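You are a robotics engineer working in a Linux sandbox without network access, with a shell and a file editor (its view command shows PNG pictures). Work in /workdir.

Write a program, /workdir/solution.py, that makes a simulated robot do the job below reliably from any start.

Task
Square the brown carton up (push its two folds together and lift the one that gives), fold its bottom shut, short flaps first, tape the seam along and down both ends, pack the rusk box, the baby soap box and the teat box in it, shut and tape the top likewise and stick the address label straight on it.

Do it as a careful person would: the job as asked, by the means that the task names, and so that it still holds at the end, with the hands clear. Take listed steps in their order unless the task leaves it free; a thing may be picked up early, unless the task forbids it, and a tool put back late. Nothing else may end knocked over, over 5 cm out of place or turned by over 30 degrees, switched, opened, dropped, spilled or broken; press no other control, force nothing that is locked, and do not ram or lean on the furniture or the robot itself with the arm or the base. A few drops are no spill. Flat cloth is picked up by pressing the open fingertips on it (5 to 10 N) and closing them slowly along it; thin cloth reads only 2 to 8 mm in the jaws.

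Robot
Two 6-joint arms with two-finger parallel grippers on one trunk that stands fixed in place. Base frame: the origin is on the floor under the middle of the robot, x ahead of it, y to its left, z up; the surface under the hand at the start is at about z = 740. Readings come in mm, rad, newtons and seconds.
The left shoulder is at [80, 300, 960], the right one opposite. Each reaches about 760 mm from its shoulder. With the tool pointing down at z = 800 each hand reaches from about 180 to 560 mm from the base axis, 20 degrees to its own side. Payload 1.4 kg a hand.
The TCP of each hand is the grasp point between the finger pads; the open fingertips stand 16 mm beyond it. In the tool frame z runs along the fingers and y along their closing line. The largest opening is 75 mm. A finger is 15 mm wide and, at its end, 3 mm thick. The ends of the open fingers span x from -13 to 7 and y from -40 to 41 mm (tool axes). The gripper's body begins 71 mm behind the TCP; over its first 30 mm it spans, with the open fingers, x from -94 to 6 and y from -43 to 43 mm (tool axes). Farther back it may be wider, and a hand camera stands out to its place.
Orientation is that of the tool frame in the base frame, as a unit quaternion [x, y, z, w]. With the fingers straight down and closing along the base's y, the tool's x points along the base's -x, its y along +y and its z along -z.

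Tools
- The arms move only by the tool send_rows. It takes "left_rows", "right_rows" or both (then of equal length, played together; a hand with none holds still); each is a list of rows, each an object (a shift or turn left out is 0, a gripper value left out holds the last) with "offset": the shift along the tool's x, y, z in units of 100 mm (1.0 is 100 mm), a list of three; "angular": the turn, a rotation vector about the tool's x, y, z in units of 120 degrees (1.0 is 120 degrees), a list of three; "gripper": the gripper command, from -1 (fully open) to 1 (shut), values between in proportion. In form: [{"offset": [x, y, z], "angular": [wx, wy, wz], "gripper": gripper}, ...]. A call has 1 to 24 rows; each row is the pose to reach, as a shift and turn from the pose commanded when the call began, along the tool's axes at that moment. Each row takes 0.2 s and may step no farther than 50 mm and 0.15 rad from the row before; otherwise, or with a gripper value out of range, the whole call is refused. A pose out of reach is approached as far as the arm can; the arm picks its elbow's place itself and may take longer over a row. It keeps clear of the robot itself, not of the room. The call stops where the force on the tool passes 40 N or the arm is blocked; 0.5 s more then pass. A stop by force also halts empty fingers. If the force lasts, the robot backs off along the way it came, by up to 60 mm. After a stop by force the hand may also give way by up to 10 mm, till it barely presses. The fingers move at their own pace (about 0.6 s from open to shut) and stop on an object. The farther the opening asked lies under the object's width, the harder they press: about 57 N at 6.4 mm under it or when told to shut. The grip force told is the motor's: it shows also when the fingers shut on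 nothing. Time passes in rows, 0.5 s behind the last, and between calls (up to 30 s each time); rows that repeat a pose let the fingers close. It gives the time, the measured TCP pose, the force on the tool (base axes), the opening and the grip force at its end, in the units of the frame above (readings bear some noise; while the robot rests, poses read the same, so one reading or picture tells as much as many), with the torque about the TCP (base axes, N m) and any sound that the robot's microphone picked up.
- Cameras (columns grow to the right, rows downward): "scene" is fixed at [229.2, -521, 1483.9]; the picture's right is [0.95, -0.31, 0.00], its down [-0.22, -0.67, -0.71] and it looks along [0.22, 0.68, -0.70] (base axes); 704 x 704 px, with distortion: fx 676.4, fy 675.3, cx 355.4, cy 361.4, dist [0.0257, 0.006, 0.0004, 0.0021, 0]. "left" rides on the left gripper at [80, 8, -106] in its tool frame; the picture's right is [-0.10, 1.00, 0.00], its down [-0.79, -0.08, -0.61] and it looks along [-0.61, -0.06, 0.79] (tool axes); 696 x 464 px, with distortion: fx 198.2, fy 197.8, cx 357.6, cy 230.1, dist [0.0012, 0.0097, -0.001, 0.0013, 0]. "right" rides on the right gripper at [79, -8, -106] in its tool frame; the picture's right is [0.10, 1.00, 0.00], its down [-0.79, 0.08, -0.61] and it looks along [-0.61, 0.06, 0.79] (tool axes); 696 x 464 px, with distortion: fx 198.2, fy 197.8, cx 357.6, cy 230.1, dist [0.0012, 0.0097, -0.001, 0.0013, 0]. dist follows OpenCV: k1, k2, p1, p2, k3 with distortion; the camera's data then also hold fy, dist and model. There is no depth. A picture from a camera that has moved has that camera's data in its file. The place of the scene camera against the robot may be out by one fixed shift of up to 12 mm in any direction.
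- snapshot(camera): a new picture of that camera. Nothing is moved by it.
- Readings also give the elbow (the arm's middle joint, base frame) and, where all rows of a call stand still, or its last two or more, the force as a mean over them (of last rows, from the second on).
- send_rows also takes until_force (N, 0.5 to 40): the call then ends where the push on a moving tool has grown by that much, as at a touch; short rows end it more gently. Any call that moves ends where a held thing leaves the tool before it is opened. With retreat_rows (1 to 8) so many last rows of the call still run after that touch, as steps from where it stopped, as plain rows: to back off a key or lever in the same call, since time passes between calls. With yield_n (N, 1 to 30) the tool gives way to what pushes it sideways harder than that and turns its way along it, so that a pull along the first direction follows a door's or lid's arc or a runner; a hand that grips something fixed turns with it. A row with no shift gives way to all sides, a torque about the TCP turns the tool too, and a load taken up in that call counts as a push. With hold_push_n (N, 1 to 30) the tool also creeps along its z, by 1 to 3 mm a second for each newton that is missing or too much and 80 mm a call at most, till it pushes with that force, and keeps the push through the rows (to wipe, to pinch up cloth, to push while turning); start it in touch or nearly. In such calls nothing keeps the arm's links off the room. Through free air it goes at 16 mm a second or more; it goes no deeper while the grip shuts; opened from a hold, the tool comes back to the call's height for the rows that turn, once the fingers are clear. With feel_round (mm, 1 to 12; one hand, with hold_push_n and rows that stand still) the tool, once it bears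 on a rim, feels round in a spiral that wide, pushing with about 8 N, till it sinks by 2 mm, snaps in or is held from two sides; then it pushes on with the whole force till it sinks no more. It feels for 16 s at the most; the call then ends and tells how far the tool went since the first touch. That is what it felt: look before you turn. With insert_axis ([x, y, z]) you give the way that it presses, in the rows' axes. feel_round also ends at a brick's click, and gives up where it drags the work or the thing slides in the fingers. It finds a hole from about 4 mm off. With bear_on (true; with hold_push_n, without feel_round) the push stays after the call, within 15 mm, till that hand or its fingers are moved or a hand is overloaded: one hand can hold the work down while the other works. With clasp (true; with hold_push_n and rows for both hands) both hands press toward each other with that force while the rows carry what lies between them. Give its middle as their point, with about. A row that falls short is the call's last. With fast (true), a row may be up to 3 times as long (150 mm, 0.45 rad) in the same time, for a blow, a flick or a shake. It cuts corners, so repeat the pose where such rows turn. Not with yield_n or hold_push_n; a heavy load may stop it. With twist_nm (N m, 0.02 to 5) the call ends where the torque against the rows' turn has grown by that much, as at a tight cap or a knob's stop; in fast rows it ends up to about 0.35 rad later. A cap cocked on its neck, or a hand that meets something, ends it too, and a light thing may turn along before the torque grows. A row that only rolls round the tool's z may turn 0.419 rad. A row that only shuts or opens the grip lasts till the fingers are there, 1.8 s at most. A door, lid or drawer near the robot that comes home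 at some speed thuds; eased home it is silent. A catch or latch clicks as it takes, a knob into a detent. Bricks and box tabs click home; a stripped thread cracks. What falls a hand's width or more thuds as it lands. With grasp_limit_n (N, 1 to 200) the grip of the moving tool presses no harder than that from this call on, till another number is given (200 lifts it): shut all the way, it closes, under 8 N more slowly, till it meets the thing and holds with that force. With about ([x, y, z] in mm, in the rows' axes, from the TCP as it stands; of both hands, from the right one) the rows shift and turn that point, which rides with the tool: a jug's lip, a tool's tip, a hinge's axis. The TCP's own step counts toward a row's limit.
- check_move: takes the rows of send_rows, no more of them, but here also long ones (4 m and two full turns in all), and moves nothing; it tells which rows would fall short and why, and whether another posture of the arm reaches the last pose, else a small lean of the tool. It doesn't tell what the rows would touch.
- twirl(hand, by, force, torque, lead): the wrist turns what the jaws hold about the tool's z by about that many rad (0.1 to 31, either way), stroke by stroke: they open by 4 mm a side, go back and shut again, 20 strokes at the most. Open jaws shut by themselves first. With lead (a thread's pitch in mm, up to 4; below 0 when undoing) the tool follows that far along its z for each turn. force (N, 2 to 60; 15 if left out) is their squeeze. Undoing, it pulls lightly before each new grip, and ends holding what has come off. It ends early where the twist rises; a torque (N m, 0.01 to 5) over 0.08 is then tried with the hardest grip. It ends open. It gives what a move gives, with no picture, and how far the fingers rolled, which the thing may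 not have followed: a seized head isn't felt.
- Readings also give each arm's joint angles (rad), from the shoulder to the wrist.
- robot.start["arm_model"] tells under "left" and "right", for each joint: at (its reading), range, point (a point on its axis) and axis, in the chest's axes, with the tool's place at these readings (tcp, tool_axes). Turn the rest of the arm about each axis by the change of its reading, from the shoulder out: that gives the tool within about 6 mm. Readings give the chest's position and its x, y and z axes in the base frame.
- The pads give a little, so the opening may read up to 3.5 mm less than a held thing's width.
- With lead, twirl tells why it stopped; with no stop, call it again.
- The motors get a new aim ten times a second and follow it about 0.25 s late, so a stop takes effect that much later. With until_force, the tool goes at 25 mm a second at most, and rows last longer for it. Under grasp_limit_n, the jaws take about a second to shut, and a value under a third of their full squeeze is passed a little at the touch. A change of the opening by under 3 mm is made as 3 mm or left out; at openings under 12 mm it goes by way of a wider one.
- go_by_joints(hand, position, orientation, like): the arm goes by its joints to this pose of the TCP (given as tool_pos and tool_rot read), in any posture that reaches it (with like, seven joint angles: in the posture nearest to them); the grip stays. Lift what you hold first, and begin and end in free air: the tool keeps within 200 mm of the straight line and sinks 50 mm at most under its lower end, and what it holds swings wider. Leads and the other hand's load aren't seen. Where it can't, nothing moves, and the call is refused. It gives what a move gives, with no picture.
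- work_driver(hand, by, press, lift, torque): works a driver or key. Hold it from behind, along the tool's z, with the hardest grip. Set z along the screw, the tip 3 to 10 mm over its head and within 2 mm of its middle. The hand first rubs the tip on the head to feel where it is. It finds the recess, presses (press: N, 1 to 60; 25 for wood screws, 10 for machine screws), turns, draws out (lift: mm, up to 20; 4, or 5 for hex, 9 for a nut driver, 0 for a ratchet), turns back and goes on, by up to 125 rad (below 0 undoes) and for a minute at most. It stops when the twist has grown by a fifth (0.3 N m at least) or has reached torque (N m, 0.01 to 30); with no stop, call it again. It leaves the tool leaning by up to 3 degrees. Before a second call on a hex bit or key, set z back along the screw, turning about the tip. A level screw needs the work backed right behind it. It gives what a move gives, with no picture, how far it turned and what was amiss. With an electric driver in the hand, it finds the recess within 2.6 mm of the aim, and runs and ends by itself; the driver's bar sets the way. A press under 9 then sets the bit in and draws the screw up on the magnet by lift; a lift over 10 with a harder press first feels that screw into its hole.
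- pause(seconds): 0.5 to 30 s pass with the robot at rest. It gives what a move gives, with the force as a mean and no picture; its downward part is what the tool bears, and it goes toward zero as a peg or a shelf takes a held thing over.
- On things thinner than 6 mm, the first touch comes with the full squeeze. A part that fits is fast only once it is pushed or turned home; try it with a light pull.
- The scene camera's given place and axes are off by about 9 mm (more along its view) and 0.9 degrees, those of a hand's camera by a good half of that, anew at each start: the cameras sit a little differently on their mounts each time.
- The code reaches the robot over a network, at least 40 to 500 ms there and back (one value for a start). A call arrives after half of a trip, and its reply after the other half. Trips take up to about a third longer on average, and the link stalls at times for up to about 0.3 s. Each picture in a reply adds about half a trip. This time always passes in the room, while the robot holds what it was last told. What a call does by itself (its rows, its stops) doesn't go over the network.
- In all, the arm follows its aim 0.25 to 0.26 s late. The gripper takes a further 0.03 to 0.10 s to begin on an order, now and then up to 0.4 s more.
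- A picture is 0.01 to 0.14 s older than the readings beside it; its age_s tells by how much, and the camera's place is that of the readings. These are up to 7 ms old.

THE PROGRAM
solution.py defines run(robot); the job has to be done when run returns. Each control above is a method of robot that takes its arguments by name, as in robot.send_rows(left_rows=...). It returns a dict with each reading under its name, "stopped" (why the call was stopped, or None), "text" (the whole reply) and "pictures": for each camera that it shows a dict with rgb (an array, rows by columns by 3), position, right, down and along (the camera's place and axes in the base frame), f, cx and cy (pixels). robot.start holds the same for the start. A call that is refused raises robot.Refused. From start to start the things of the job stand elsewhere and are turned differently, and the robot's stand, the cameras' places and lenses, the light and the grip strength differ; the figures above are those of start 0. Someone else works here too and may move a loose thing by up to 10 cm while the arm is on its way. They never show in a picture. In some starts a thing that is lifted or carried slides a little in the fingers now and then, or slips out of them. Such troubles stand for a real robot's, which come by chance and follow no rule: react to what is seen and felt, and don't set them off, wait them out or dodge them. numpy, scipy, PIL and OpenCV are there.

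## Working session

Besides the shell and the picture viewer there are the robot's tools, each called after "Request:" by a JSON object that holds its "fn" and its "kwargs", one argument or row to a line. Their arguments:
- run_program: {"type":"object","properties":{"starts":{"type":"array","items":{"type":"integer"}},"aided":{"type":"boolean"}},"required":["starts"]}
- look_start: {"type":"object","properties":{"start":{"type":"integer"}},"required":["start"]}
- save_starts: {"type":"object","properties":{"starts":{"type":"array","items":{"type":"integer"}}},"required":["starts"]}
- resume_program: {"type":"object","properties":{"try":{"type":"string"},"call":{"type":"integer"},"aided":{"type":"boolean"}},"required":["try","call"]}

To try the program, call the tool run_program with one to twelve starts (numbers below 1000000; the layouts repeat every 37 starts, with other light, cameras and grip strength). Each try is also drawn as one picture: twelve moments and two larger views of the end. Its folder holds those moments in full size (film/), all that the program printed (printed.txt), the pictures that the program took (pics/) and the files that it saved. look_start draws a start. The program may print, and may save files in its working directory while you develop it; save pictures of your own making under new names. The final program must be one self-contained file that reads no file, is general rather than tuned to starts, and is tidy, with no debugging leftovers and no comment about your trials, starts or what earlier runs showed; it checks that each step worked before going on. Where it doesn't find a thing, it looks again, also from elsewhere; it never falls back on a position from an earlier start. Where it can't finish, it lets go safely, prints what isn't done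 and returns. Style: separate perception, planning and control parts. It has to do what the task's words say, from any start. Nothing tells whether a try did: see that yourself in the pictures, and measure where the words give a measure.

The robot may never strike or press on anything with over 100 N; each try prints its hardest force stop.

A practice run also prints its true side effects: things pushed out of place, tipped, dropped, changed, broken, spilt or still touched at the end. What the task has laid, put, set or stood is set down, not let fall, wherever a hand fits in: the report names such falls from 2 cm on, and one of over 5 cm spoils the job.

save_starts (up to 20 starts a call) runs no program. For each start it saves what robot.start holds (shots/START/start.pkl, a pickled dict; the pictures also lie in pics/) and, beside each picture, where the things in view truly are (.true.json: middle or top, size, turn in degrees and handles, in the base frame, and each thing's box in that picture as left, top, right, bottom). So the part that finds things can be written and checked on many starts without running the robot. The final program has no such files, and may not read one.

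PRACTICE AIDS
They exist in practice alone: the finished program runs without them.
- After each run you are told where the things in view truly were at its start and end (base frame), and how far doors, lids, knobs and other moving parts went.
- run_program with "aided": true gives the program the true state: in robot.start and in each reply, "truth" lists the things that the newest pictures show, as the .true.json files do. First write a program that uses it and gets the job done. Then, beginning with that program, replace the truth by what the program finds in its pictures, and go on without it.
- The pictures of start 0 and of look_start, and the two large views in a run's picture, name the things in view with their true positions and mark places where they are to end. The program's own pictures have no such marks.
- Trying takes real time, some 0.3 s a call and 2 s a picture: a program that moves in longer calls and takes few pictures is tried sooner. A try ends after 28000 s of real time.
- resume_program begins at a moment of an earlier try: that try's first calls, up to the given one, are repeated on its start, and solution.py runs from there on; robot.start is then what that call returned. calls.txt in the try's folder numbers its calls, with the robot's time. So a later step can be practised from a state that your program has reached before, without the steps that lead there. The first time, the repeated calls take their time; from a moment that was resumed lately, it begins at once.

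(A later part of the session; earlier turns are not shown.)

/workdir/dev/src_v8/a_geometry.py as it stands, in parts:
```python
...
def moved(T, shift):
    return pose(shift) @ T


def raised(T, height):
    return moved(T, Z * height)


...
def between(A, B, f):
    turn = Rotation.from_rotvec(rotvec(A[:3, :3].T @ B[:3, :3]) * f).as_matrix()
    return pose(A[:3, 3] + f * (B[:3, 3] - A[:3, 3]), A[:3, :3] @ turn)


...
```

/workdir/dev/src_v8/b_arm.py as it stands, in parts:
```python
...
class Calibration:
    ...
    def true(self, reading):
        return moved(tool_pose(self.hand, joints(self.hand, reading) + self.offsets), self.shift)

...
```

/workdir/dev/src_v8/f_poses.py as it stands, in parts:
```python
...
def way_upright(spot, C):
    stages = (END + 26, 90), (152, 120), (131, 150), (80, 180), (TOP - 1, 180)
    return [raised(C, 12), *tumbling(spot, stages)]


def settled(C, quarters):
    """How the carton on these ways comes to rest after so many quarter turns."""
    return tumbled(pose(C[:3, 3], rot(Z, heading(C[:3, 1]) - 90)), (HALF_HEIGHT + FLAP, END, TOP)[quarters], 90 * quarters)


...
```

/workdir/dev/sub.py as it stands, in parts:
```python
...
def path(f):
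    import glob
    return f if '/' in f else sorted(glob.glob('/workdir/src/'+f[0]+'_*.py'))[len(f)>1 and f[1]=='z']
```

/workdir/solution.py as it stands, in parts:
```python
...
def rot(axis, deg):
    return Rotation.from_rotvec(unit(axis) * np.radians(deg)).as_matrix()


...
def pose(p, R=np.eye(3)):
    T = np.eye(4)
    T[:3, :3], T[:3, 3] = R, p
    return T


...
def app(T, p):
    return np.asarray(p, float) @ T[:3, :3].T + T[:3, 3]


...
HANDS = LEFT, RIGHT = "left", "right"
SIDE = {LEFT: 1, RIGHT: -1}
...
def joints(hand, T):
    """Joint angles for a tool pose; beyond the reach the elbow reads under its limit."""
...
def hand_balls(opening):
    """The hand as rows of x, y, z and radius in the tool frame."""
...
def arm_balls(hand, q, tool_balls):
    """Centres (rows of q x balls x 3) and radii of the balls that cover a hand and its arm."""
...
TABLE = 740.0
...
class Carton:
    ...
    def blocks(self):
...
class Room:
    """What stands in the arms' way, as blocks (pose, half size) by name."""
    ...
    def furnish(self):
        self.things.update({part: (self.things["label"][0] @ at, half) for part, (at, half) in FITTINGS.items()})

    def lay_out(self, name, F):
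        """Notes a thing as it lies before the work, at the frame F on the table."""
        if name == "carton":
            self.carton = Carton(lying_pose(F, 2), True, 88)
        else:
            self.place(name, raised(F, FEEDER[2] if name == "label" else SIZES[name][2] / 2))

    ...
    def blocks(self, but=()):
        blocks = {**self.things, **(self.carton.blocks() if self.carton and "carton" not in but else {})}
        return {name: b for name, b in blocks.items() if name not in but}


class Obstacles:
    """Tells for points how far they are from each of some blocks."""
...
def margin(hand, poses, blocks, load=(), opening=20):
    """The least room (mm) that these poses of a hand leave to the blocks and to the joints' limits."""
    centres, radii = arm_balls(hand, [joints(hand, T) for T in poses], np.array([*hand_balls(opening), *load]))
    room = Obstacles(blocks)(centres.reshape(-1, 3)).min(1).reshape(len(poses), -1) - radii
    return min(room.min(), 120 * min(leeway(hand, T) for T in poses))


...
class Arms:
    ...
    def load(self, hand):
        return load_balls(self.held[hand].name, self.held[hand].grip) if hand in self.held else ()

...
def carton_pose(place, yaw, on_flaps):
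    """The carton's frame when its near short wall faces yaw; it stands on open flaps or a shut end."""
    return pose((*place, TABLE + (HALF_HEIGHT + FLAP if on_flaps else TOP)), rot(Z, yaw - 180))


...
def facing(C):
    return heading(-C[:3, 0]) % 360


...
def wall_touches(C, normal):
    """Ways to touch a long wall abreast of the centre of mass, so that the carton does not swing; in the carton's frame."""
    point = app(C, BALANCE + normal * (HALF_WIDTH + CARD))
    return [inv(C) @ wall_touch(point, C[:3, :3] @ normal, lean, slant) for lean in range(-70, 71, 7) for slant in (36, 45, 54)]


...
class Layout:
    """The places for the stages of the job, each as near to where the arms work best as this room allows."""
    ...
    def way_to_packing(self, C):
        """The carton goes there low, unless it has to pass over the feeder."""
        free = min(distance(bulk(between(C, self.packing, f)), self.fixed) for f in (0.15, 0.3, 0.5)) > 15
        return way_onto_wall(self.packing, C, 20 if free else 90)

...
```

View /workdir/runs/153_start657120/film.png

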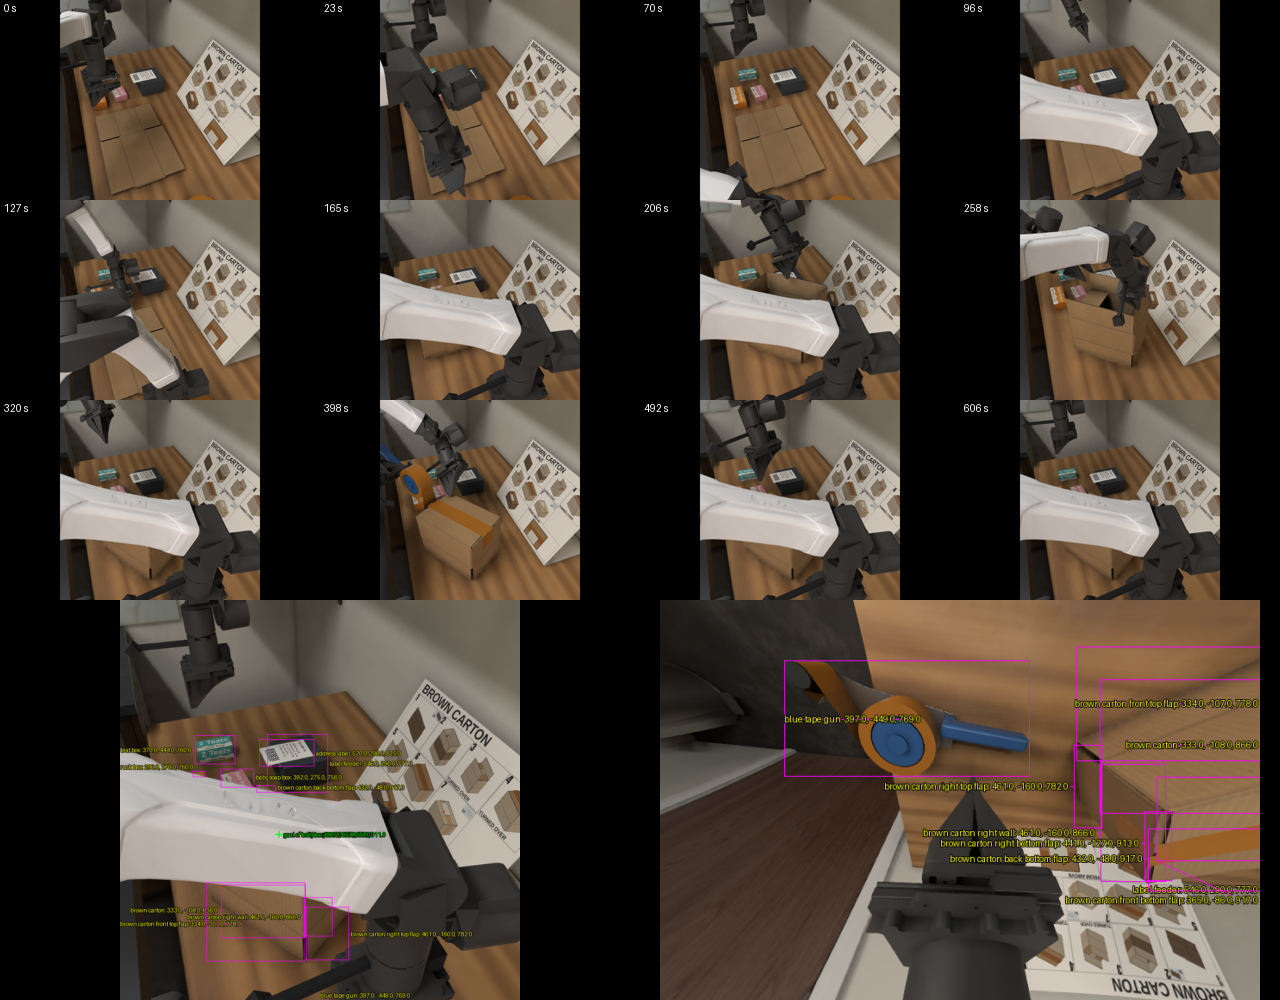

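```bash
cd /workdir && sed -n 120,200p dev/harness.py; ls runs/153_start657120/pics | grep png | tr '\n' ' '; echo; sed -n 250,340p runs/153_start657120/calls.txt | awk '{printf "%s:%s ", $1, substr($4,1,4)}'; grep -rl "meet the robot" runs/*/printed.txt | head -30; grep -rh "meet the robot" runs/*/printed.txt | cut -c1-150 | sort | uniq -c | sort -rn | head -30
```

```text
                    if (jaws or {}).get(h) is not None and i > 2: a.opening[h] = jaws[h]
                    c = a.clearance(h); a.opening = op; m = min(m, leeway(h, a.read[h]))
                    for nm, v in zip(c.names, c(joints(h, a.read[h]))[0]): w[h[0] + ':' + nm] = min(w.get(h[0] + ':' + nm, 99), v)
            a.read = keep; w = {k: round(float(v)) for k, v in w.items() if v < 8}
            if w or m < .06:
                f = sys._getframe()
                while not isinstance(f.f_locals.get('self'), Job) and f.f_code.co_name != 'trial': f = f.f_back
                log(f'  ! {f.f_code.co_name}:{f.f_lineno} m{m:.2f} {w}')
            return play(paths, jaws, **k)
        job.arms.play = checked
    return job
def things6(job):
    for k, c, size, yaw in (('rusk box', (286, 178, 760), (125, 55, 40), -86), ('baby soap box', (391, 177, 756), (85, 55, 32), -88), ('teat box', (388, 361, 760), (90, 48, 40), 9), ('feeder', (546, 190, 777), (118, 120, 75), 0), ('label', (520, 190, 815), (114, 76, 1), 0), ('gun', (414, -451, 769), SIZES['gun'], -6)):
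        job.room.things[k] = block(pose(c, rot(Z, yaw)), size)
    job.room.things['instructions'] = block(pose((712, -66, 872), rot(Y, 28)), (6, 420, 300))
def run(robot):
    try: trial(robot)
    except Exception as e: log("FAIL", repr(e), *[f"{f.name}:{f.lineno}" for f in traceback.extract_tb(e.__traceback__)[3:]])
def tumble_note(job, C):
    T = job.arms.robot.now
    if not DRY: log('    ', *[k + ints(app(inv(C), T[k]['centre'])) for k in ('left wall', 'right wall', 'back wall', 'brown carton') if k in T])
def things_true(job):
    T = job.arms.robot.truth; l = T['address label']; T.setdefault('label feeder', dict(l, centre=np.add(l['centre'], 26 * toward(l['yaw'] + 90) - 38 * Z), size=(120, 118, 75)))
    for k, name in (('rusk box',) * 2, ('baby soap box',) * 2, ('teat box',) * 2, ('feeder', 'label feeder'), ('label', 'address label')):
        job.room.things[k] = block(pose(T[name]['centre'], rot(Z, T[name]['yaw'])), T[name]['size'])
    F = job.room.things['feeder'][0] @ pose((0, 0, 0), rot(Z, 90))
    job.room.things['instructions'] = block(F @ pose((166, -256, 95), rot(Y, 28)), (6, 420, 300))
    job.room.things['gun'] = block(F @ pose((-132, -650, -8)), SIZES['gun'])

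def fold_note(job, F, tag):
    a = job.arms; T = a.robot.now; c = T.get('brown carton', {}); w = next((abs(T[k]['now'] - o) for k, o in (('left wall', 0), ('right wall', 0), ('back wall', 180)) if k in T), 0)
    log(f'[{a.robot.t:.0f}]', tag, f'L{ints(tip_of(a.read[LEFT]) - tip_of(fold_stop(F, 0, 0)))}F{ints(a.push(LEFT)[1:])}' if tag < 75 else '', f'Re{ints(tip_of(a.read[RIGHT]) - tip_of(fold_lift(F, tag)))}F{ints(a.push(RIGHT)[1:])}', f'w{w:.0f} t{c.get("tilt")}', ints(app(inv(F), c['centre'])) if c else '', c.get('yaw'))
def flat_true(job):
    T = job.arms.robot.truth; c = T.get('brown carton')
    F = pose((*c['centre'][:2], TABLE), rot(Z, c['yaw'] + 90)) if c else pose((T['right wall']['centre'][0], T['right wall']['centre'][1] + 185, TABLE))
    job.room.carton = Carton(lying_pose(F, 2), True); job.room.carton.skew = 88.0
if DRY:
    def dry_discover(eyes, view, name):
        r = eyes.room; T = eyes.arms.robot.truth; at = lambda t, d=0: pose((*t['centre'][:2], TABLE), rot(Z, t['yaw'] + d)); F = at(T['brown carton'], 90)
        r.lay_out(name, F if name == 'carton' else at(T['address label'], 90) if name == 'label' else at(T[name]) if name in GOODS else F @ pose((63, -443, 0), rot(Z, 12))); return True
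    Eyes.discover = dry_discover
    Eyes.learn = lambda *a: None
    Eyes.is_in_place = lambda *a: True

def stages(job, first='find', last='put'):
    S = steps_of(job); N = list(S); at = lambda w: next(i for i, n in enumerate(N) if re.search(w, n))
    for name in N[at(first):at(last) + 1]:
        if not job.attempt(name, S[name]): return log('FAIL gave up', name)
        mark(job, name)
def trouble_note(job, e):
    log(f'TROUBLE @{job.arms.robot.n}', str(e)[:150], *[f"{f.name}:{f.lineno}" for f in traceback.extract_tb(e.__traceback__)[1:]])
    if not DRY: shot(job, 'scene', f'trouble{job.arms.robot.n}')
def grip_note(eyes, hand, q, grip):
    a = eyes.arms; h = a.held[hand]; t = next((v for k, v in a.robot.now.items() if k.endswith(h.name)), None); T = a.read[hand]
    e = lambda g: ints(T[:3, :3].T @ (t['centre'] - (T @ inv(g))[:3, 3])) if t and not DRY else ''
    c = change_from(np.eye(4), inv(grip) @ h.grip); eyes.fits.clear()
    log(f'@{a.robot.n} grip {h.name[:4]} q{100 * q:.0f} slide', ints(c[[0, 2, 4]]), 'miss', e(h.grip), '>', e(grip))

def tape_note(eyes, view, cover):
    if not DRY: log(f'@{view.n} tape {view.hand[0]} {cover:.2f}')
def push(self, hand):
    """The force that the fingertips exert, reckoned from how far the joints trail their aims."""
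    q = joints(hand, self.read[hand])
    weight = 1 / np.array([1, 1, 1, 0.15, 0.15, 0.15])
    torque = (joints(hand, self.aim[hand]) - q) * JOINT_STIFFNESS
    return np.linalg.lstsq(jacobian(hand, q, tip_of(self.read[hand])) * weight[:, None], torque * weight, rcond=None)[0]


Arms.push = push
def layout_note(T, margins): log('place', margins.__name__[:4], ints(T[:2, 3]), round(facing(T)), ints(list(margins(T))))
000_left.png 000_right.png 000_scene.png 005_left.png 007_left.png 010_left.png 014_right.png 018_right.png 020_right.png 024_right.png 028_right.png 030_right.png 033_right.png 037_right.png 041_left.png 044_left.png 048_left.png 051_left.png 055_left.png 059_right.png 086_left.png 090_left.png 093_left.png 103_right.png 106_right.png 119_right.png 124_right.png 126_right.png 130_right.png 189_left.png 192_left.png 195_left.png 197_left.png 206_right.png 209_right.png 211_right.png 216_right.png 255_right.png 257_left.png 261_left.png 264_left.png 267_right.png 270_right.png 281_left.png 284_left.png 286_left.png 289_left.png 291_left.png 300_left.png 304_left.png 307_left.png 308_left.png 310_left.png 320_left.png 323_left.png 326_left.png 330_left.png 332_left.png 
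250:send 251:snap 252:send 253:send 254:send 255:go_b 256:send 257:go_b 258:send 259:send 260:snap 261:send 262:send 263:snap 264:send 265:send 266:snap 267:snap 268:send 269:snap 270:send 271:send 272:send 273:go_b 274:send 275:go_b 276:send 277:send 278:snap 279:send 280:send 281:snap 282:send 283:send 284:snap 285:send 286:send 287:snap 288:send 289:snap 290:send 291:send 292:send 293:go_b 294:send 295:go_b 296:send runs/088_start15/printed.txt
runs/090_start18/printed.txt
runs/145_start969015/printed.txt
runs/153_start460238/printed.txt
runs/153_start657120/printed.txt
      2 Trying to fetch the tape gun: right hand out of reach, approached as far as the arm can: row 4 (row 4: the arm would meet the robot's body; short by 4
      1 Trying to turn the carton over: right hand out of reach, approached as far as the arm can: row 24 (row 24: the arm would meet the robot's body; short 
      1 Trying to turn the carton over: right hand out of reach, approached as far as the arm can: row 22 (row 22: the arm would meet the robot's body; short 
      1 Trying to turn the carton over: right hand out of reach, approached as far as the arm can: row 20 (row 20: the arm would meet the robot's body; short 
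      1 Trying to turn the carton over: right hand out of reach, approached as far as the arm can: row 1 (row 1: the arm would meet the robot's body; short by
      1 Trying to turn the carton over: left hand out of reach, approached as far as the arm can: row 23 (row 23: the arm would meet the robot's body; short b
      1 Trying to turn the carton over: left hand out of reach, approached as far as the arm can: row 1 (row 1: the arm would meet the robot's body; short by 
      1 Trying to fetch the tape gun: right hand out of reach, approached as far as the arm can: row 5 (row 5: the arm would meet the robot's body; short by 1
      1 Trying to fetch the tape gun: right hand out of reach, approached as far as the arm can: row 4 (row 4: the arm would meet the robot's body; short by 7
      1 Trying to fetch the tape gun: right hand out of reach, approached as far as the arm can: row 2 (row 2: the arm would meet the robot's body; short by 1
      1 Trying to fetch the tape gun: right hand out of reach, approached as far as the arm can: row 1 (row 1: the arm would meet the robot's body; short by 7
      1 Trying to fetch the tape gun: right hand out of reach, approached as far as the arm can: row 1 (row 1: the arm would meet the robot's body; short by 6
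      1 Trying to fetch the tape gun: right hand out of reach, approached as far as the arm can: row 1 (row 1: the arm would meet the robot's body; short by 4
```

```bash
cd /workdir && sed -n 420,432p solution.py && cat > /tmp/diag.py <<'EOF'
import sys, json, glob
sys.path.insert(0,'/workdir/dev')
from final_v8 import *
np.set_printoptions(precision=2, suppress=True, linewidth=200)
import pickle
room=Room()
room.lay_out('label', pose((520,290,TABLE)))
room.furnish()
room.lay_out('gun', pose((397,-449,TABLE), rot(Z,-95)))
room.lay_out('carton', pose((400,-45,TABLE)))
for n,p,y in (('rusk box',(290,275),-86),('baby soap box',(392,275),-88),('teat box',(370,444),9)):
    room.lay_out(n, pose((*p,TABLE), rot(Z,y)))
L=Layout(room)
print('bottom',L.bottom[:3,3],facing(L.bottom),'packing',L.packing[:3,3],facing(L.packing))
for C in (L.bottom, carton_pose((396,-65),124,True)):
  print('C',C[:3,3],facing(C))
  for hand in HANDS:
    n=SIDE[hand]*Y
    way=[C@pose(20*n),*L.way_to_packing(C)]
    ts=wall_touches(C,n); names=[(l,s) for l in range(-70,71,7) for s in (36,45,54)]
    m=[margin(hand,[c@T for c in way],room.blocks(but=('carton',)),opening=0) for T in ts]
    for i in np.argsort(m)[::-1][:5]:
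        T=way[0]@ts[i]; q=joints(hand,T)
        cen,rad=arm_balls(hand,q,hand_balls(0)); d=Obstacles({'s':room.things['stand']})(cen[0])[:,0]-rad
        print(hand,names[i],round(m[i],1),q,'cam',app(T,(84,0,-112)),'nearest stand',d.min().round(1),cen[0][d.argmin()],rad[d.argmin()])
for f in sorted(glob.glob('runs/153_start657120/pics/*right.json'))[-8:]:
    j=json.load(open(f)); print(f[-14:], {k:j[k] for k in j if k in ('position','along')})
EOF
python3 /tmp/diag.py
```

```text
class Room:
    """What stands in the arms' way, as blocks (pose, half size) by name."""

    def __init__(self):
        self.things = {"table": block(pose((500, 0, TABLE - 50)), (2000, 2000, 100)),
                       "stand": block(pose((45, 0, 820)), (246, 866, 80)),
                       "mast": block(pose((-62, 0, 1200)), (80, 80, 700))}
        self.carton = None

    def place(self, name, T):
        if name == "carton":
            self.carton.pose = T
        else:
bottom [435.  -45.  866.5] 138.00000000000003 packing [360.   -42.   792.25] 185.0
C [435.  -45.  866.5] 138.00000000000003
left (-63, 54) 46.7 [ 0.26  0.7   1.74 -0.1   0.55 -0.4 ] cam [455.68 172.85 828.67] nearest stand 136.0 [ 144.75  277.17 1040.99] 45.0
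left (-70, 54) 46.3 [ 0.25  0.7   1.86 -0.38  0.51 -0.33] cam [458.93 169.93 812.98] nearest stand 135.8 [ 145.27  278.18 1040.78] 45.0
left (-49, 45) 45.1 [ 0.26  0.92  1.19  0.7   0.51 -0.65] cam [471.09 179.53 852.48] nearest stand 118.8 [ 160.56  272.9  1023.8 ] 45.0
left (-56, 54) 39.4 [ 0.28  0.72  1.6   0.17  0.6  -0.45] cam [453.88 174.47 844.77] nearest stand 134.3 [ 146.34  275.48 1039.28] 45.0
left (-56, 45) 38.2 [ 0.25  0.86  1.37  0.47  0.45 -0.63] cam [472.14 178.59 837.47] nearest stand 124.2 [ 156.62  275.3  1029.25] 45.0
right (-70, 54) 29.0 [ 0.9   0.22  2.8  -0.97  2.49  0.6 ] cam [223.74 -91.26 812.98] nearest stand 35.7 [223.74 -91.26 812.98] 20.0
right (-63, 45) 18.1 [ 0.78  0.15  2.89 -1.06  2.2   0.59] cam [ 218.92 -107.47  822.75] nearest stand 30.9 [ 218.92 -107.47  822.75] 20.0
right (-70, 45) 17.2 [ 0.83  0.28  2.91 -1.3   2.29  0.47] cam [ 222.63 -110.81  808.52] nearest stand 34.6 [ 222.63 -110.81  808.52] 20.0
right (-63, 54) 11.2 [ 0.85  0.1   2.77 -0.74  2.39  0.73] cam [220.5  -88.34 828.67] nearest stand 32.5 [220.5  -88.34 828.67] 20.0
right (-63, 36) 9.3 [ 0.67  0.26  2.98 -1.37  1.96  0.51] cam [ 220.3  -126.27  815.81] nearest stand 32.3 [ 220.3  -126.27  815.81] 20.0
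C [396.  -65.  866.5] 124.00000000000003
left (-63, 54) 49.4 [ 0.34  0.81  1.49  0.29  0.45 -0.68] cam [468.77 141.38 828.67] nearest stand 128.2 [ 150.71  268.16 1033.18] 45.0
left (-56, 45) 45.0 [ 0.34  1.07  0.92  1.02  0.41 -0.99] cam [486.13 142.96 837.47] nearest stand 105.2 [ 166.51  262.62 1010.24] 45.0
left (-70, 54) 41.2 [ 0.32  0.78  1.63  0.    0.38 -0.6 ] cam [471.21 137.76 812.98] nearest stand 129.8 [ 149.67  270.09 1034.81] 45.0
left (-56, 54) 39.4 [ 0.35  0.85  1.33  0.54  0.52 -0.72] cam [467.42 143.39 844.77] nearest stand 124.7 [ 153.16  265.51 1029.7 ] 45.0
left (-63, 45) 35.9 [ 0.32  1.    1.11  0.82  0.33 -1.  ] cam [487.93 140.28 822.75] nearest stand 111.8 [ 163.43  265.45 1016.77] 45.0
right (-70, 54) -8.2 [1.17 0.18 2.55 0.12 2.85 1.48] cam [179.83 -58.78 812.98] nearest stand -8.2 [179.83 -58.78 812.98] 20.0
right (-63, 54) -10.6 [1.12 0.09 2.58 0.1  2.74 1.46] cam [177.39 -55.16 828.67] nearest stand -10.6 [177.39 -55.16 828.67] 20.0
right (-56, 54) -12.0 [1.07 0.   2.61 0.08 2.62 1.45] cam [176.03 -53.16 844.77] nearest stand -12.0 [176.03 -53.16 844.77] 20.0
right (-70, 45) -14.0 [ 1.15  0.12  2.82 -0.6   2.79  1.  ] cam [174.02 -77.48 808.52] nearest stand -14.0 [174.02 -77.48 808.52] 20.0
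right (-70, 36) -16.8 [ 1.11  0.25  3.   -1.24  2.65  0.68] cam [171.23 -96.68 803.3 ] nearest stand -16.8 [171.23 -96.68 803.3 ] 20.0
130_right.json {'position': [395.8, -195.2, 1039.2], 'along': [0.7175, 0.5494, -0.4281]}
206_right.json {'position': [380.4, -483.9, 951.0], 'along': [0.0165, 0.6074, -0.7942]}
209_right.json {'position': [380.3, -486.9, 871.3], 'along': [0.0193, 0.6063, -0.795]}
211_right.json {'position': [379.8, -487.4, 870.5], 'along': [0.0234, 0.6065, -0.7948]}
216_right.json {'position': [423.0, -294.6, 960.0], 'along': [0.786, 0.2535, 0.5639]}
255_right.json {'position': [381.2, -484.7, 949.7], 'along': [0.0223, 0.6016, -0.7985]}
267_right.json {'position': [479.0, -288.5, 1084.4], 'along': [-0.2007, 0.1875, -0.9615]}
270_right.json {'position': [197.4, -66.6, 814.6], 'along': [0.8284, -0.4105, 0.3812]}
```

```bash
cd /workdir && cat > /tmp/diag2.py <<'EOF'
exec(open('/tmp/diag.py').read().split("for C in")[0])
names=[(l,s) for l in range(-70,71,7) for s in (36,45,54)]
blocks=room.blocks(but=('carton',))
def best(hand,C,way):
    n=SIDE[hand]*Y; way=[C@pose(20*n),*way]
    m=[margin(hand,[c@T for c in way],blocks,opening=0) for T in wall_touches(C,n)]
    i=int(np.argmax(m)); return f'{m[i]:4.0f} {str(names[i]):10}'
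for p,y in (((435,-45),138),((420,-52),133),((410,-58),130),((396,-65),124),((380,-75),120),((370,-90),110),((396,-65),140),((396,-65),155),((380,-30),138),((435,-45),115),((435,-45),100),((400,-100),130),((400,0),130)):
    C=carton_pose(p,y,True); B=L.bottom
    level=[raised(C,15),raised(between(C,B,.5),15),raised(B,15),B]
    print(p,y,'turn L',best(LEFT,C,L.way_to_packing(C)),'R',best(RIGHT,C,L.way_to_packing(C)),'| level L',best(LEFT,C,level),'R',best(RIGHT,C,level))
EOF
python3 /tmp/diag2.py; cat runs/153_start460238/printed.txt runs/145_start969015/printed.txt | cut -c1-250
```

```text
bottom [435.  -45.  866.5] 138.00000000000003 packing [360.   -42.   792.25] 185.0
(435, -45) 138 turn L   47 (-63, 54)  R   29 (-70, 54)  | level L   77 (-35, 54)  R   85 (7, 54)   
(420, -52) 133 turn L   54 (-63, 54)  R   18 (-70, 54)  | level L   75 (-42, 54)  R   73 (14, 54)  
(410, -58) 130 turn L   55 (-63, 54)  R    6 (-70, 54)  | level L   77 (-42, 54)  R   66 (21, 54)  
(396, -65) 124 turn L   49 (-63, 54)  R   -8 (-70, 54)  | level L   67 (-49, 54)  R   55 (42, 54)  
(380, -75) 120 turn L   47 (-63, 54)  R  -23 (-70, 54)  | level L   66 (-49, 54)  R   41 (-21, 54) 
(370, -90) 110 turn L   42 (-63, 54)  R  -24 (-42, 36)  | level L   52 (-56, 54)  R   29 (0, 54)   
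(396, -65) 140 turn L   56 (-56, 45)  R   -2 (-70, 54)  | level L   83 (-42, 54)  R   77 (14, 54)  
(396, -65) 155 turn L   63 (-63, 45)  R    3 (-63, 54)  | level L   83 (-42, 54)  R   89 (7, 54)   
(380, -30) 138 turn L   52 (-63, 54)  R  -18 (-70, 36)  | level L   81 (-35, 54)  R   73 (28, 54)  
(435, -45) 115 turn L   30 (-70, 54)  R   24 (-70, 45)  | level L   30 (-70, 54)  R   49 (-21, 54) 
(435, -45) 100 turn L -147 (-63, 54)  R    8 (-56, 36)  | level L -147 (-63, 54)  R   19 (-42, 36) 
(400, -100) 130 turn L   56 (-63, 54)  R   -4 (-70, 54)  | level L   81 (-42, 54)  R   65 (21, 54)  
(400, 0) 130 turn L   30 (-56, 54)  R   -4 (-70, 54)  | level L   54 (-42, 54)  R   64 (21, 54)  
Trying to turn the carton over: left hand out of reach, approached as far as the arm can: row 23 (row 23: the arm would meet the robot's body; short by 5.0 mm and 0.017 rad
The carton is packed, taped and labelled.
Trying to turn the carton over: left hand out of reach, approached as far as the arm can: row 1 (row 1: the arm would meet the robot's body; short by 7.0 mm and 0.035 rad
```

```bash
cd /workdir && grep -n "def tumble" -A 70 src/g_job.py | sed -n 1,75p; grep -n "def way_to_packing" -A 12 src/f_zlayout.py; cat dev/sub.py; cat dev/final.py
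```

```text
468:    def tumble(self, way):
469-        """Clasps the carton's long walls between the fingertips and takes it along way(its pose)."""
470-        arms, carton, slack, gaps = self.arms, self.room.carton, 0.0, []
471-        normals = {hand: SIDE[hand] * Y for hand in HANDS}
472-
473-        def aim(hand, C, out, push=0):
474-            T = C @ moved(touches[hand], normals[hand] * out)
475-            return arms.leaning(hand, T, [(-push * C[:3, :3] @ normals[hand], tip_of(T))])
476-
477-        for _ in range(3):
478-            before = carton.pose
479-            touches = {hand: best_touch(hand, wall_touches(before, n), [before @ pose(20 * n), *way(before)],
480-                                        self.room.blocks(but=("carton",))) for hand, n in normals.items()}
481-            for hand in HANDS[::-1]:
482-                self.approach(hand, "carton", lambda: aim(hand, carton.pose, 20), 0, SHUT)
483-            if near(before, carton.pose, 12, 0.1):
484-                break
485-        arms.lines({hand: aim(hand, carton.pose, 2) for hand in HANDS}, step=8)
486-        for C in [carton.pose] * 2 + way(carton.pose):
487-            arms.lines({hand: aim(hand, C, slack, 9) for hand in HANDS}, step=10, turn=0.1)
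488-            gaps.append(np.mean([normals[hand] @ (tip_of(inv(C) @ arms.read[hand]) - tip_of(touches[hand])) for hand in HANDS]))
489-            slack += 0.7 * (gaps[-1] - slack) * (not DRY)
490-            carton.pose = C
491-            note(self, f"clasp {gaps[-1]:.1f}"); tumble_note(self, C)
492-            if gaps[-1] < max(gaps[0] - 6, -15) and not DRY:
493-                raise Trouble("the carton is not between the hands")
494-        arms.lines({hand: aim(hand, C, slack + 2) for hand in HANDS}, step=4)
495-        arms.lines({hand: aim(hand, C, 22) for hand in HANDS}, step=10)
496-
497-    def find_tumbled(self):
498-        """Finds how far the carton has been turned; upside down it has the same outline as upright, but tape on top."""
499-        carton = self.room.carton
500-        for _ in range(3):
501-            before = carton.pose
502-            self.eyes.tell_apart([(settled(before, quarters), 0.0) for quarters in range(3)])
503-            if near(before, carton.pose, 40, 0.3):
504-                break
505-        if abs(carton.pose[2, 2]) > 0.5:
506-            carton.pose = settled(carton.pose, 0)
507-            carton.pose = settled(carton.pose, 0 if self.eyes.sees_tape(*TAPE_LINES[0]) else 2)
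508-
509-    def turn_over(self):
510-        """Two quarter turns, by way of the far short wall onto the taped bottom."""
511-        carton, onto_bottom = self.room.carton, partial(way_upright, self.layout.packing)
512-        if self.is_retry:
513-            self.find_tumbled()
514-        if carton.pose[2, 2] > 0.5:
515-            self.tumble(self.layout.way_to_packing)
516-            carton.pose = settled(carton.pose, 1)
517-            self.eyes.find("carton", RIGHT, SHUT)
518-        if carton.pose[2, 2] > -0.5:
519-            self.tumble(onto_bottom)
520-        elif not near(carton.pose, onto_bottom(carton.pose)[-1], 40, 0.3):
521-            self.tumble(lambda C: [raised(C, 25), *onto_bottom(C)[-2:]])
522-        carton.pose = settled(carton.pose, 2)
523-        self.arms.park(RIGHT)
524-        self.room.carton = Carton(self.eyes.find("carton", LEFT, SHUT) @ pose((0, 0, 0), rot(Y, 180)), False)
525-
526-    def pick(self, name):
527-        """Lifts a box, first sliding it out where it is hemmed in or too far for an upright hand."""
528-        def checked_grip():
529-            T = self.eyes.pose_of(name)
530-            if not near(T, place, 16, 0.1) and layout.room_to_grip(name, T, grip) < 0:
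531-                raise Trouble(f"the {name} has been moved to where the fingers have no room")
532-            return T @ grip
533-
534-        def has_room(T):
535-            return layout.room_to_grip(name, T, layout.best_grip(name, T)) > (1 if self.is_retry else 4)
536-
537-        layout, size = self.layout, GOODS[name]
538-        if not has_room(self.eyes.pose_of(name)) and not has_room(self.eyes.find(name, LEFT)):
102:    def way_to_packing(self, C):
103-        """The carton goes there low, unless it has to pass over the feeder."""
104-        free = min(distance(bulk(between(C, self.packing, f)), self.fixed) for f in (0.15, 0.3, 0.5)) > 15
105-        return way_onto_wall(self.packing, C, 20 if free else 90)
106-
107-    def turning_margins(self, C):
108-        yield from self.closing_margins(C)
109-        way = [C @ pose(-20 * Y), *self.way_to_packing(C)]
110-        yield max(margin(RIGHT, [stage @ T for stage in way], self.fixed) for T in wall_touches(C, -Y))
111-
112-    def labelling_margins(self, C):
113-        L, S, shut = self.fixed["label"][0], C @ LABEL_SPOT, shut_block(C)
114-        yield self.on_table(C, 170, 110)
import re
def sub(f,a,b):
    f=path(f)
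    s=open(f).read();assert a in s,a;open(f,'w').write(s.replace(a,b))
def redef(f,name,text):
    """replace a def (top level or method) by text"""
    f=path(f)
    s=open(f).read();m=re.search(r'^( *)def '+name+r'\(.*?(?=^\1(?:def |class |[A-Z#@])|^\S|\Z)',s,re.S|re.M) if False else None
    L=s.split('\n');i=next(k for k,l in enumerate(L) if re.match(r' *def '+name+r'\(',l));ind=len(L[i])-len(L[i].lstrip())
    j=next((k for k in range(i+1,len(L)) if L[k].strip() and len(L[k])-len(L[k].lstrip())<=ind),len(L))
    while not L[j-1].strip(): j-=1
    open(f,'w').write('\n'.join(L[:i]+text.strip('\n').split('\n')+L[j:]))
def add(f,text):
    f=path(f);s=open(f).read().rstrip('\n');open(f,'w').write(s+'\n'+text.rstrip('\n')+'\n')
def path(f):
    import glob
    return f if '/' in f else sorted(glob.glob('/workdir/src/'+f[0]+'_*.py'))[len(f)>1 and f[1]=='z']
"""final.py: src without the dev instrumentation -> solution.py"""
import re,glob,ast,sys
text="\n\n\n".join(open(f).read().strip("\n") for f in sorted(glob.glob('/workdir/src/[a-h]_*.py')))+"\n"
text=re.sub(r"(?m)^ *(\w*note|log|mark)\(.*\n","",text)
text=re.sub(r"(?m)^ *self\.names = .*\n","",text)
for a,b in ((" and not DRY or DRY and run > 20",""),("not DRY and ",""),(" and not DRY",""),("DRY or ","")): text=text.replace(a,b)
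text=re.sub(r"= \(([^\n]*)\) \* \(not DRY\)\n",lambda m:("= "+m[1]+"\n") if m[1].count("(")==m[1].count(")") and m[1].find(")")>=m[1].find("(") and not re.search(r"\) \* \(",m[1]) else m[0],text)
text=text.replace(" * (not DRY)","")
assert "DRY" not in text,re.findall(".*DRY.*",text)
tree=ast.parse(text)
out=sys.argv[1] if len(sys.argv)>1 else '/workdir/solution.py'
open(out,'w').write(text)
# unused names
names=set()
for n in tree.body:
    if isinstance(n,(ast.FunctionDef,ast.ClassDef)):
        names.add(n.name)
        if isinstance(n,ast.ClassDef): names|={m.name for m in n.body if isinstance(m,ast.FunctionDef)}
    elif isinstance(n,ast.Assign): names|={x.id for t in n.targets for x in ast.walk(t) if isinstance(x,ast.Name)}
    elif isinstance(n,(ast.Import,ast.ImportFrom)): names|={a.asname or a.name for a in n.names}
print("unused:",[n for n in names if len(re.findall(r"\b"+n+r"\b",text))<2 and not n.startswith("__")])
print(len(text.split("\n")),"lines; longest",max(map(len,text.split("\n"))))
```

```bash
cd /workdir && cat dev/dry.py | head -50; echo; python3 -c "print(460238%37, 969015%37)"; grep -n "go_by" runs/153_start460238/calls.txt runs/145_start969015/calls.txt; ls runs/153_start460238/pics | grep png | tr '\n' ' '; ls shots | wc -l
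```

```text
"""dry run: kinematics only. usage: dry.py [run call]"""
import sys,os,pickle,runpy,copy; sys.path.insert(0,'/workdir/dev')
import numpy as np
from kin import *
class Refused(Exception): pass
class Fake:
    Refused=Refused
    def __init__(s,run=None,call=None,start=6):
        s.base=pickle.load(open(f'/workdir/shots/{start}/start.pkl','rb'));s.t=0.0
        s.T={h:pose(s.base[h+'_tool_pos'],Rot.from_quat(s.base[h+'_tool_rot']).as_matrix()) for h in SIDE};s.W={h:75. for h in SIDE}
        import json
        s.truth=[t for c in ('left','right','scene') for t in json.load(open(f'/workdir/shots/{start}/pics/000_{c}.true.json'))['things']]+[{'name': 'blue tape gun', 'centre': [414.0, -451.0, 769.0], 'size': [307.0, 125.0, 58.0], 'yaw': -6.0, 'tilt': 0, 'foot_top_z': [740.0, 798.0], 'handles': [[319.0, -458.0, 769.0]]}]
        if run:
            s.t=float([l.split()[1] for l in open(f'/workdir/runs/{run}/calls.txt') if l.split()[0]==str(call)][0])
            for e in pickle.load(open(f'/workdir/runs/{run}/cmds.pkl','rb')):
                if e[0]<=s.t+.05: s.T={h:T.copy() for h,T in e[1].items()}
        s.start=s.reply();s.low=9
    def reply(s):
        r=dict(s.base,t=s.t,stopped=None,truth=s.truth,text='')
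        for h in SIDE:
            r[h+'_tool_pos']=s.T[h][:3,3].tolist();r[h+'_tool_rot']=Rot.from_matrix(s.T[h][:3,:3]).as_quat().tolist();r[h+'_joint angles']=np.insert(ik(h,s.T[h])[0],2,0).tolist();r[h+'_width']=s.W[h]
        return r
    def send_rows(s,left_rows=None,right_rows=None,**k):
        for h,rows in (('left',left_rows),('right',right_rows)):
            if rows:
                T0=s.T[h]
                for r in rows:
                    s.T[h]=T0@pose(np.array(r.get('offset',[0,0,0]))*100,Rot.from_rotvec(np.array(r.get('angular',[0,0,0]))*np.radians(120)).as_matrix())
                    s.low=min(s.low,margin(h,s.T[h])[0])
                    if 'gripper' in r: s.W[h]=(1-r['gripper'])*37.5
        s.t+=0.2*len(left_rows or right_rows)+.8;return s.reply()
    def go_by_joints(s,hand,position,orientation,**k):
        s.T[hand]=pose(position,Rot.from_quat(orientation).as_matrix());s.t+=3;return s.reply()
    def pause(s,seconds): s.t+=seconds;return s.reply()
    def snapshot(s,camera): s.t+=.4;return s.reply()
if __name__=='__main__':
    os.makedirs('/tmp/dry',exist_ok=True);os.chdir('/tmp/dry');P=print
    import builtins,traceback
    f=Fake(*sys.argv[1:3])
    try: runpy.run_path('/workdir/solution.py')['run'](f);P('dry ok t',round(f.t),'lowest margin',round(f.low,3))
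    except Exception: builtins.print=P;P(''.join([l for l in traceback.format_exc().splitlines(True) if 'solution.py' in l or 'Error' in l]))

32 22
runs/153_start460238/calls.txt:250:250 582.7 s go_by_joints
runs/153_start460238/calls.txt:253:253 591.0 s go_by_joints
runs/145_start969015/calls.txt:261:261 515.3 s go_by_joints
runs/145_start969015/calls.txt:264:264 523.9 s go_by_joints
000_left.png 000_right.png 000_scene.png 005_left.png 007_left.png 010_left.png 014_right.png 018_right.png 020_right.png 024_right.png 027_right.png 030_right.png 032_right.png 036_right.png 041_left.png 045_left.png 049_left.png 051_left.png 056_left.png 060_right.png 088_left.png 092_left.png 095_left.png 105_right.png 108_right.png 121_right.png 126_right.png 130_right.png 133_right.png 189_left.png 197_right.png 201_right.png 203_right.png 207_right.png 247_right.png 249_left.png 252_left.png 254_left.png 257_right.png 261_right.png 264_left.png 280_right.png 282_right.png 284_right.png 296_left.png 299_left.png 301_left.png 304_left.png 307_left.png 309_right.png 312_left.png 328_left.png 330_left.png 333_left.png 338_left.png 341_left.png 349_left.png 351_left.png 354_left.png 359_left.png 362_left.png 372_left.png 374_left.png 377_left.png 382_left.png 385_left.png 392_left.png 395_right.png 398_right.png 401_right.png 406_left.png 458_left.png 466_right.png 468_right.png 470_right.png 475_right.png 511_right.png 513_left.png 516_left.png 518_left.png 521_right.png 525_left.png 528_left.png 532_left.png 534_right.png 537_right.png 555_right.png 558_right.png 561_right.png 573_right.png 57
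```

```bash
cd /workdir && sed -n 205,262p runs/153_start460238/calls.txt | awk '{printf "%s:%s@%s ", $1, substr($4,1,4), $2}'; echo; cat > /tmp/diag3.py <<'EOF'
exec(open('/tmp/diag.py').read().split("for C in")[0])
names=[(l,s) for l in range(-70,71,7) for s in (36,45,54)]
blocks=room.blocks(but=('carton',))
def best(hand,C,way):
    n=SIDE[hand]*Y; way=[C@pose(20*n),*way]; ts=wall_touches(C,n)
    m=[margin(hand,[c@T for c in way],blocks,opening=0) for T in ts]
    i=int(np.argmax(m)); st=[round(margin(hand,[c@ts[i]],{'s':blocks['stand']},opening=0)) for c in way]
    return f'{m[i]:4.0f} {str(names[i]):10} {st}'
C1=settled(L.way_to_packing(L.bottom)[-1],1)
for d in ((0,0),(-15,0),(-30,0),(15,0)):
    C=moved(C1,(*d,0)); print(C[:3,3],[ (h,best(h,C,way_upright(L.packing,C))) for h in HANDS])
for r in ('153_start460238',):
  for f in sorted(glob.glob(f'runs/{r}/pics/2[4-9]*.json')):
    j=json.load(open(f)); print(f[-14:], j['position'], j['along'])
EOF
python3 /tmp/diag3.py; ls shots | tr '\n' ' '
```

```text
205:send@484.5 206:send@485.6 207:send@486.8 208:send@488.1 209:send@490.3 210:snap@490.7 211:send@495.3 212:snap@495.8 213:send@499.9 214:send@501.6 215:snap@502.1 216:send@505.7 217:snap@506.2 218:send@509.0 219:send@512.6 220:snap@513.0 221:send@519.3 222:send@522.1 223:snap@522.6 224:send@524.6 225:send@528.0 226:snap@528.4 227:send@533.2 228:send@534.7 229:send@536.3 230:send@537.5 231:send@539.0 232:send@541.7 233:send@543.8 234:send@545.9 235:send@547.9 236:send@549.9 237:send@551.4 238:send@553.4 239:send@555.0 240:send@559.7 241:snap@560.1 242:send@566.9 243:snap@567.3 244:send@569.3 245:snap@569.7 246:send@571.6 247:send@577.3 248:send@580.1 249:send@581.6 250:go_b@582.7 251:send@586.3 252:send@589.9 253:go_b@591.0 254:send@594.2 255:snap@594.7 256:send@600.6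 257:send@602.2 258:snap@602.6 259:send@607.2 260:snap@607.6 261:send@618.0 262:snap@618.4 
bottom [435.  -45.  866.5] 138.00000000000003 packing [360.   -42.   792.25] 185.0
[369.96 -41.13 853.5 ] [('left', '  30 (-56, 45)  [30, 36, 36, 83, 98, 72, 72]'), ('right', '  29 (-70, 36)  [30, 29, 30, 72, 71, 59, 68]')]
[354.96 -41.13 853.5 ] [('left', '  19 (-56, 45)  [19, 21, 36, 83, 98, 72, 72]'), ('right', '  28 (-63, 36)  [30, 30, 38, 72, 71, 41, 49]')]
[339.96 -41.13 853.5 ] [('left', '  15 (-56, 36)  [15, 17, 38, 76, 81, 57, 57]'), ('right', '  23 (-63, 36)  [23, 23, 38, 72, 71, 41, 49]')]
[384.96 -41.13 853.5 ] [('left', '  31 (-49, 54)  [39, 41, 32, 106, 97, 39, 47]'), ('right', '  30 (-63, 45)  [35, 36, 30, 87, 91, 36, 45]')]
247_right.json [397.9, -482.5, 944.9] [-0.0525, 0.6246, -0.7793]
/249_left.json [357.4, -47.7, 1150.6] [0.5203, 0.277, -0.8079]
/252_left.json [410.1, 43.4, 1166.5] [0.2789, 0.0644, -0.9581]
/254_left.json [266.5, 109.4, 1086.8] [0.7116, -0.4294, -0.5562]
257_right.json [510.3, -237.9, 1093.2] [-0.0825, 0.7927, -0.604]
261_right.json [236.1, -103.0, 810.5] [0.929, -0.1182, 0.3508]
/264_left.json [479.1, 169.9, 839.3] [0.1869, -0.9665, 0.1759]
280_right.json [306.8, -77.2, 1154.0] [0.2597, -0.2451, -0.9341]
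282_right.json [298.1, -258.2, 797.1] [0.5326, 0.7373, 0.4157]
284_right.json [311.5, -252.4, 798.3] [0.44, 0.792, 0.4234]
/296_left.json [279.5, 20.7, 1155.9] [0.2858, 0.2849, -0.9149]
/299_left.json [312.0, 116.4, 1138.9] [-0.3143, -0.608, -0.7291]
0 1 10 11 12 13 138728 14 15 16 17 18 180080 19 191062 2 20 21 22 23 24 25 259907 26 27 28 29 3 30 31 32 324561 33 335024 34 35 36 4 421598 482078 486782 493869 5 541847 544624 6 601172 683921 693864 694432 7 770413 8 888231 9 955348 965348 
```

```bash
cd /workdir && tail -3 runs/145_start969015/calls.txt; cat > /tmp/diag4.py <<'EOF'
exec(open('/tmp/diag.py').read().split("for C in")[0])
names=[(l,s) for l in range(-70,71,7) for s in (36,45,54)]
for ly in (290,190,150,120):
  room.lay_out('label', pose((520,ly,TABLE))); room.furnish(); L=Layout(room)
  blocks=room.blocks(but=('carton',))
  C=settled(L.way_to_packing(L.bottom)[-1],1); way=way_upright(L.packing,C); S={}
  for hand in HANDS:
    n=SIDE[hand]*Y; w=[C@pose(20*n),*way]; ts=wall_touches(C,n)
    m=[margin(hand,[c@T for c in w],blocks,opening=0) for T in ts]; i=int(np.argmax(m)); T=w[0]@ts[i]; S[hand]=T
    print(ly,hand,names[i],round(m[i]),joints(hand,T),'cam',app(T,(84,0,-112)), [ (names[k],round(m[k])) for k in np.argsort(m)[::-1][1:5]])
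EOF
python3 /tmp/diag4.py; python3 - <<'EOF'
import json
for s in (32,22):
    for t in json.load(open(f'/workdir/shots/{s}/pics/000_scene.true.json'))['things']:
        if 'box' in t['name'] or 'label' in t['name']: print(s,t['name'],t['centre'],t['yaw'])
EOF
```

```text
292 594.7 s send_rows
293 597.3 s send_rows
294 597.5 s snapshot
bottom [435.  -45.  866.5] 138.00000000000003 packing [360.   -42.   792.25] 185.0
290 left (-56, 45) 30 [ 0.55  0.15  2.8  -0.96  1.35  0.35] cam [221.81 137.65 834.47] [((-63, 54), 25), ((-63, 36), 25), ((-56, 54), 24), ((-49, 54), 24)]
290 right (-70, 36) 29 [ 0.01  0.37  2.8  -1.21  0.56 -0.05] cam [ 278.73 -253.94  800.3 ] [((-63, 36), 28), ((-63, 45), 28), ((-63, 54), 21), ((-70, 45), 19)]
190 left (-70, 54) 18 [ 0.74  0.29  2.9  -1.33  1.74  0.26] cam [219.12 122.08 809.98] [((-56, 45), 14), ((-56, 54), 13), ((-56, 36), 12), ((-63, 36), 11)]
190 right (-70, 36) 29 [ 0.01  0.37  2.8  -1.21  0.56 -0.05] cam [ 278.73 -253.94  800.3 ] [((-63, 36), 28), ((-63, 45), 28), ((-63, 54), 21), ((-70, 45), 19)]
150 left (-70, 54) 11 [ 0.74  0.29  2.9  -1.33  1.74  0.26] cam [219.12 122.08 809.98] [((-70, 45), 10), ((-56, 36), 7), ((-63, 54), 7), ((-63, 36), 6)]
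150 right (-70, 36) 29 [ 0.01  0.37  2.8  -1.21  0.56 -0.05] cam [ 278.73 -253.94  800.3 ] [((-63, 36), 28), ((-63, 45), 28), ((-63, 54), 21), ((-70, 45), 19)]
120 left (-70, 54) 11 [ 0.74  0.29  2.9  -1.33  1.74  0.26] cam [219.12 122.08 809.98] [((-70, 45), 10), ((-56, 36), 7), ((-63, 54), 6), ((-63, 36), 6)]
120 right (-70, 36) 29 [ 0.01  0.37  2.8  -1.21  0.56 -0.05] cam [ 278.73 -253.94  800.3 ] [((-63, 36), 28), ((-63, 45), 28), ((-63, 54), 21), ((-70, 45), 19)]
32 rusk box [396.0, 170.0, 760.0] -90.0
32 baby soap box [497.0, 170.0, 756.0] -88.0
32 teat box [448.0, 301.0, 760.0] -85.0
32 address label [620.0, 190.0, 815.0] -90.0
22 rusk box [387.0, 178.0, 760.0] -95.0
22 baby soap box [491.0, 170.0, 756.0] -90.0
22 teat box [495.0, 357.0, 760.0] -76.0
22 address label [620.0, 190.0, 815.0] -90.0
22 label feeder [646.0, 190.0, 777.0] -90.0
```

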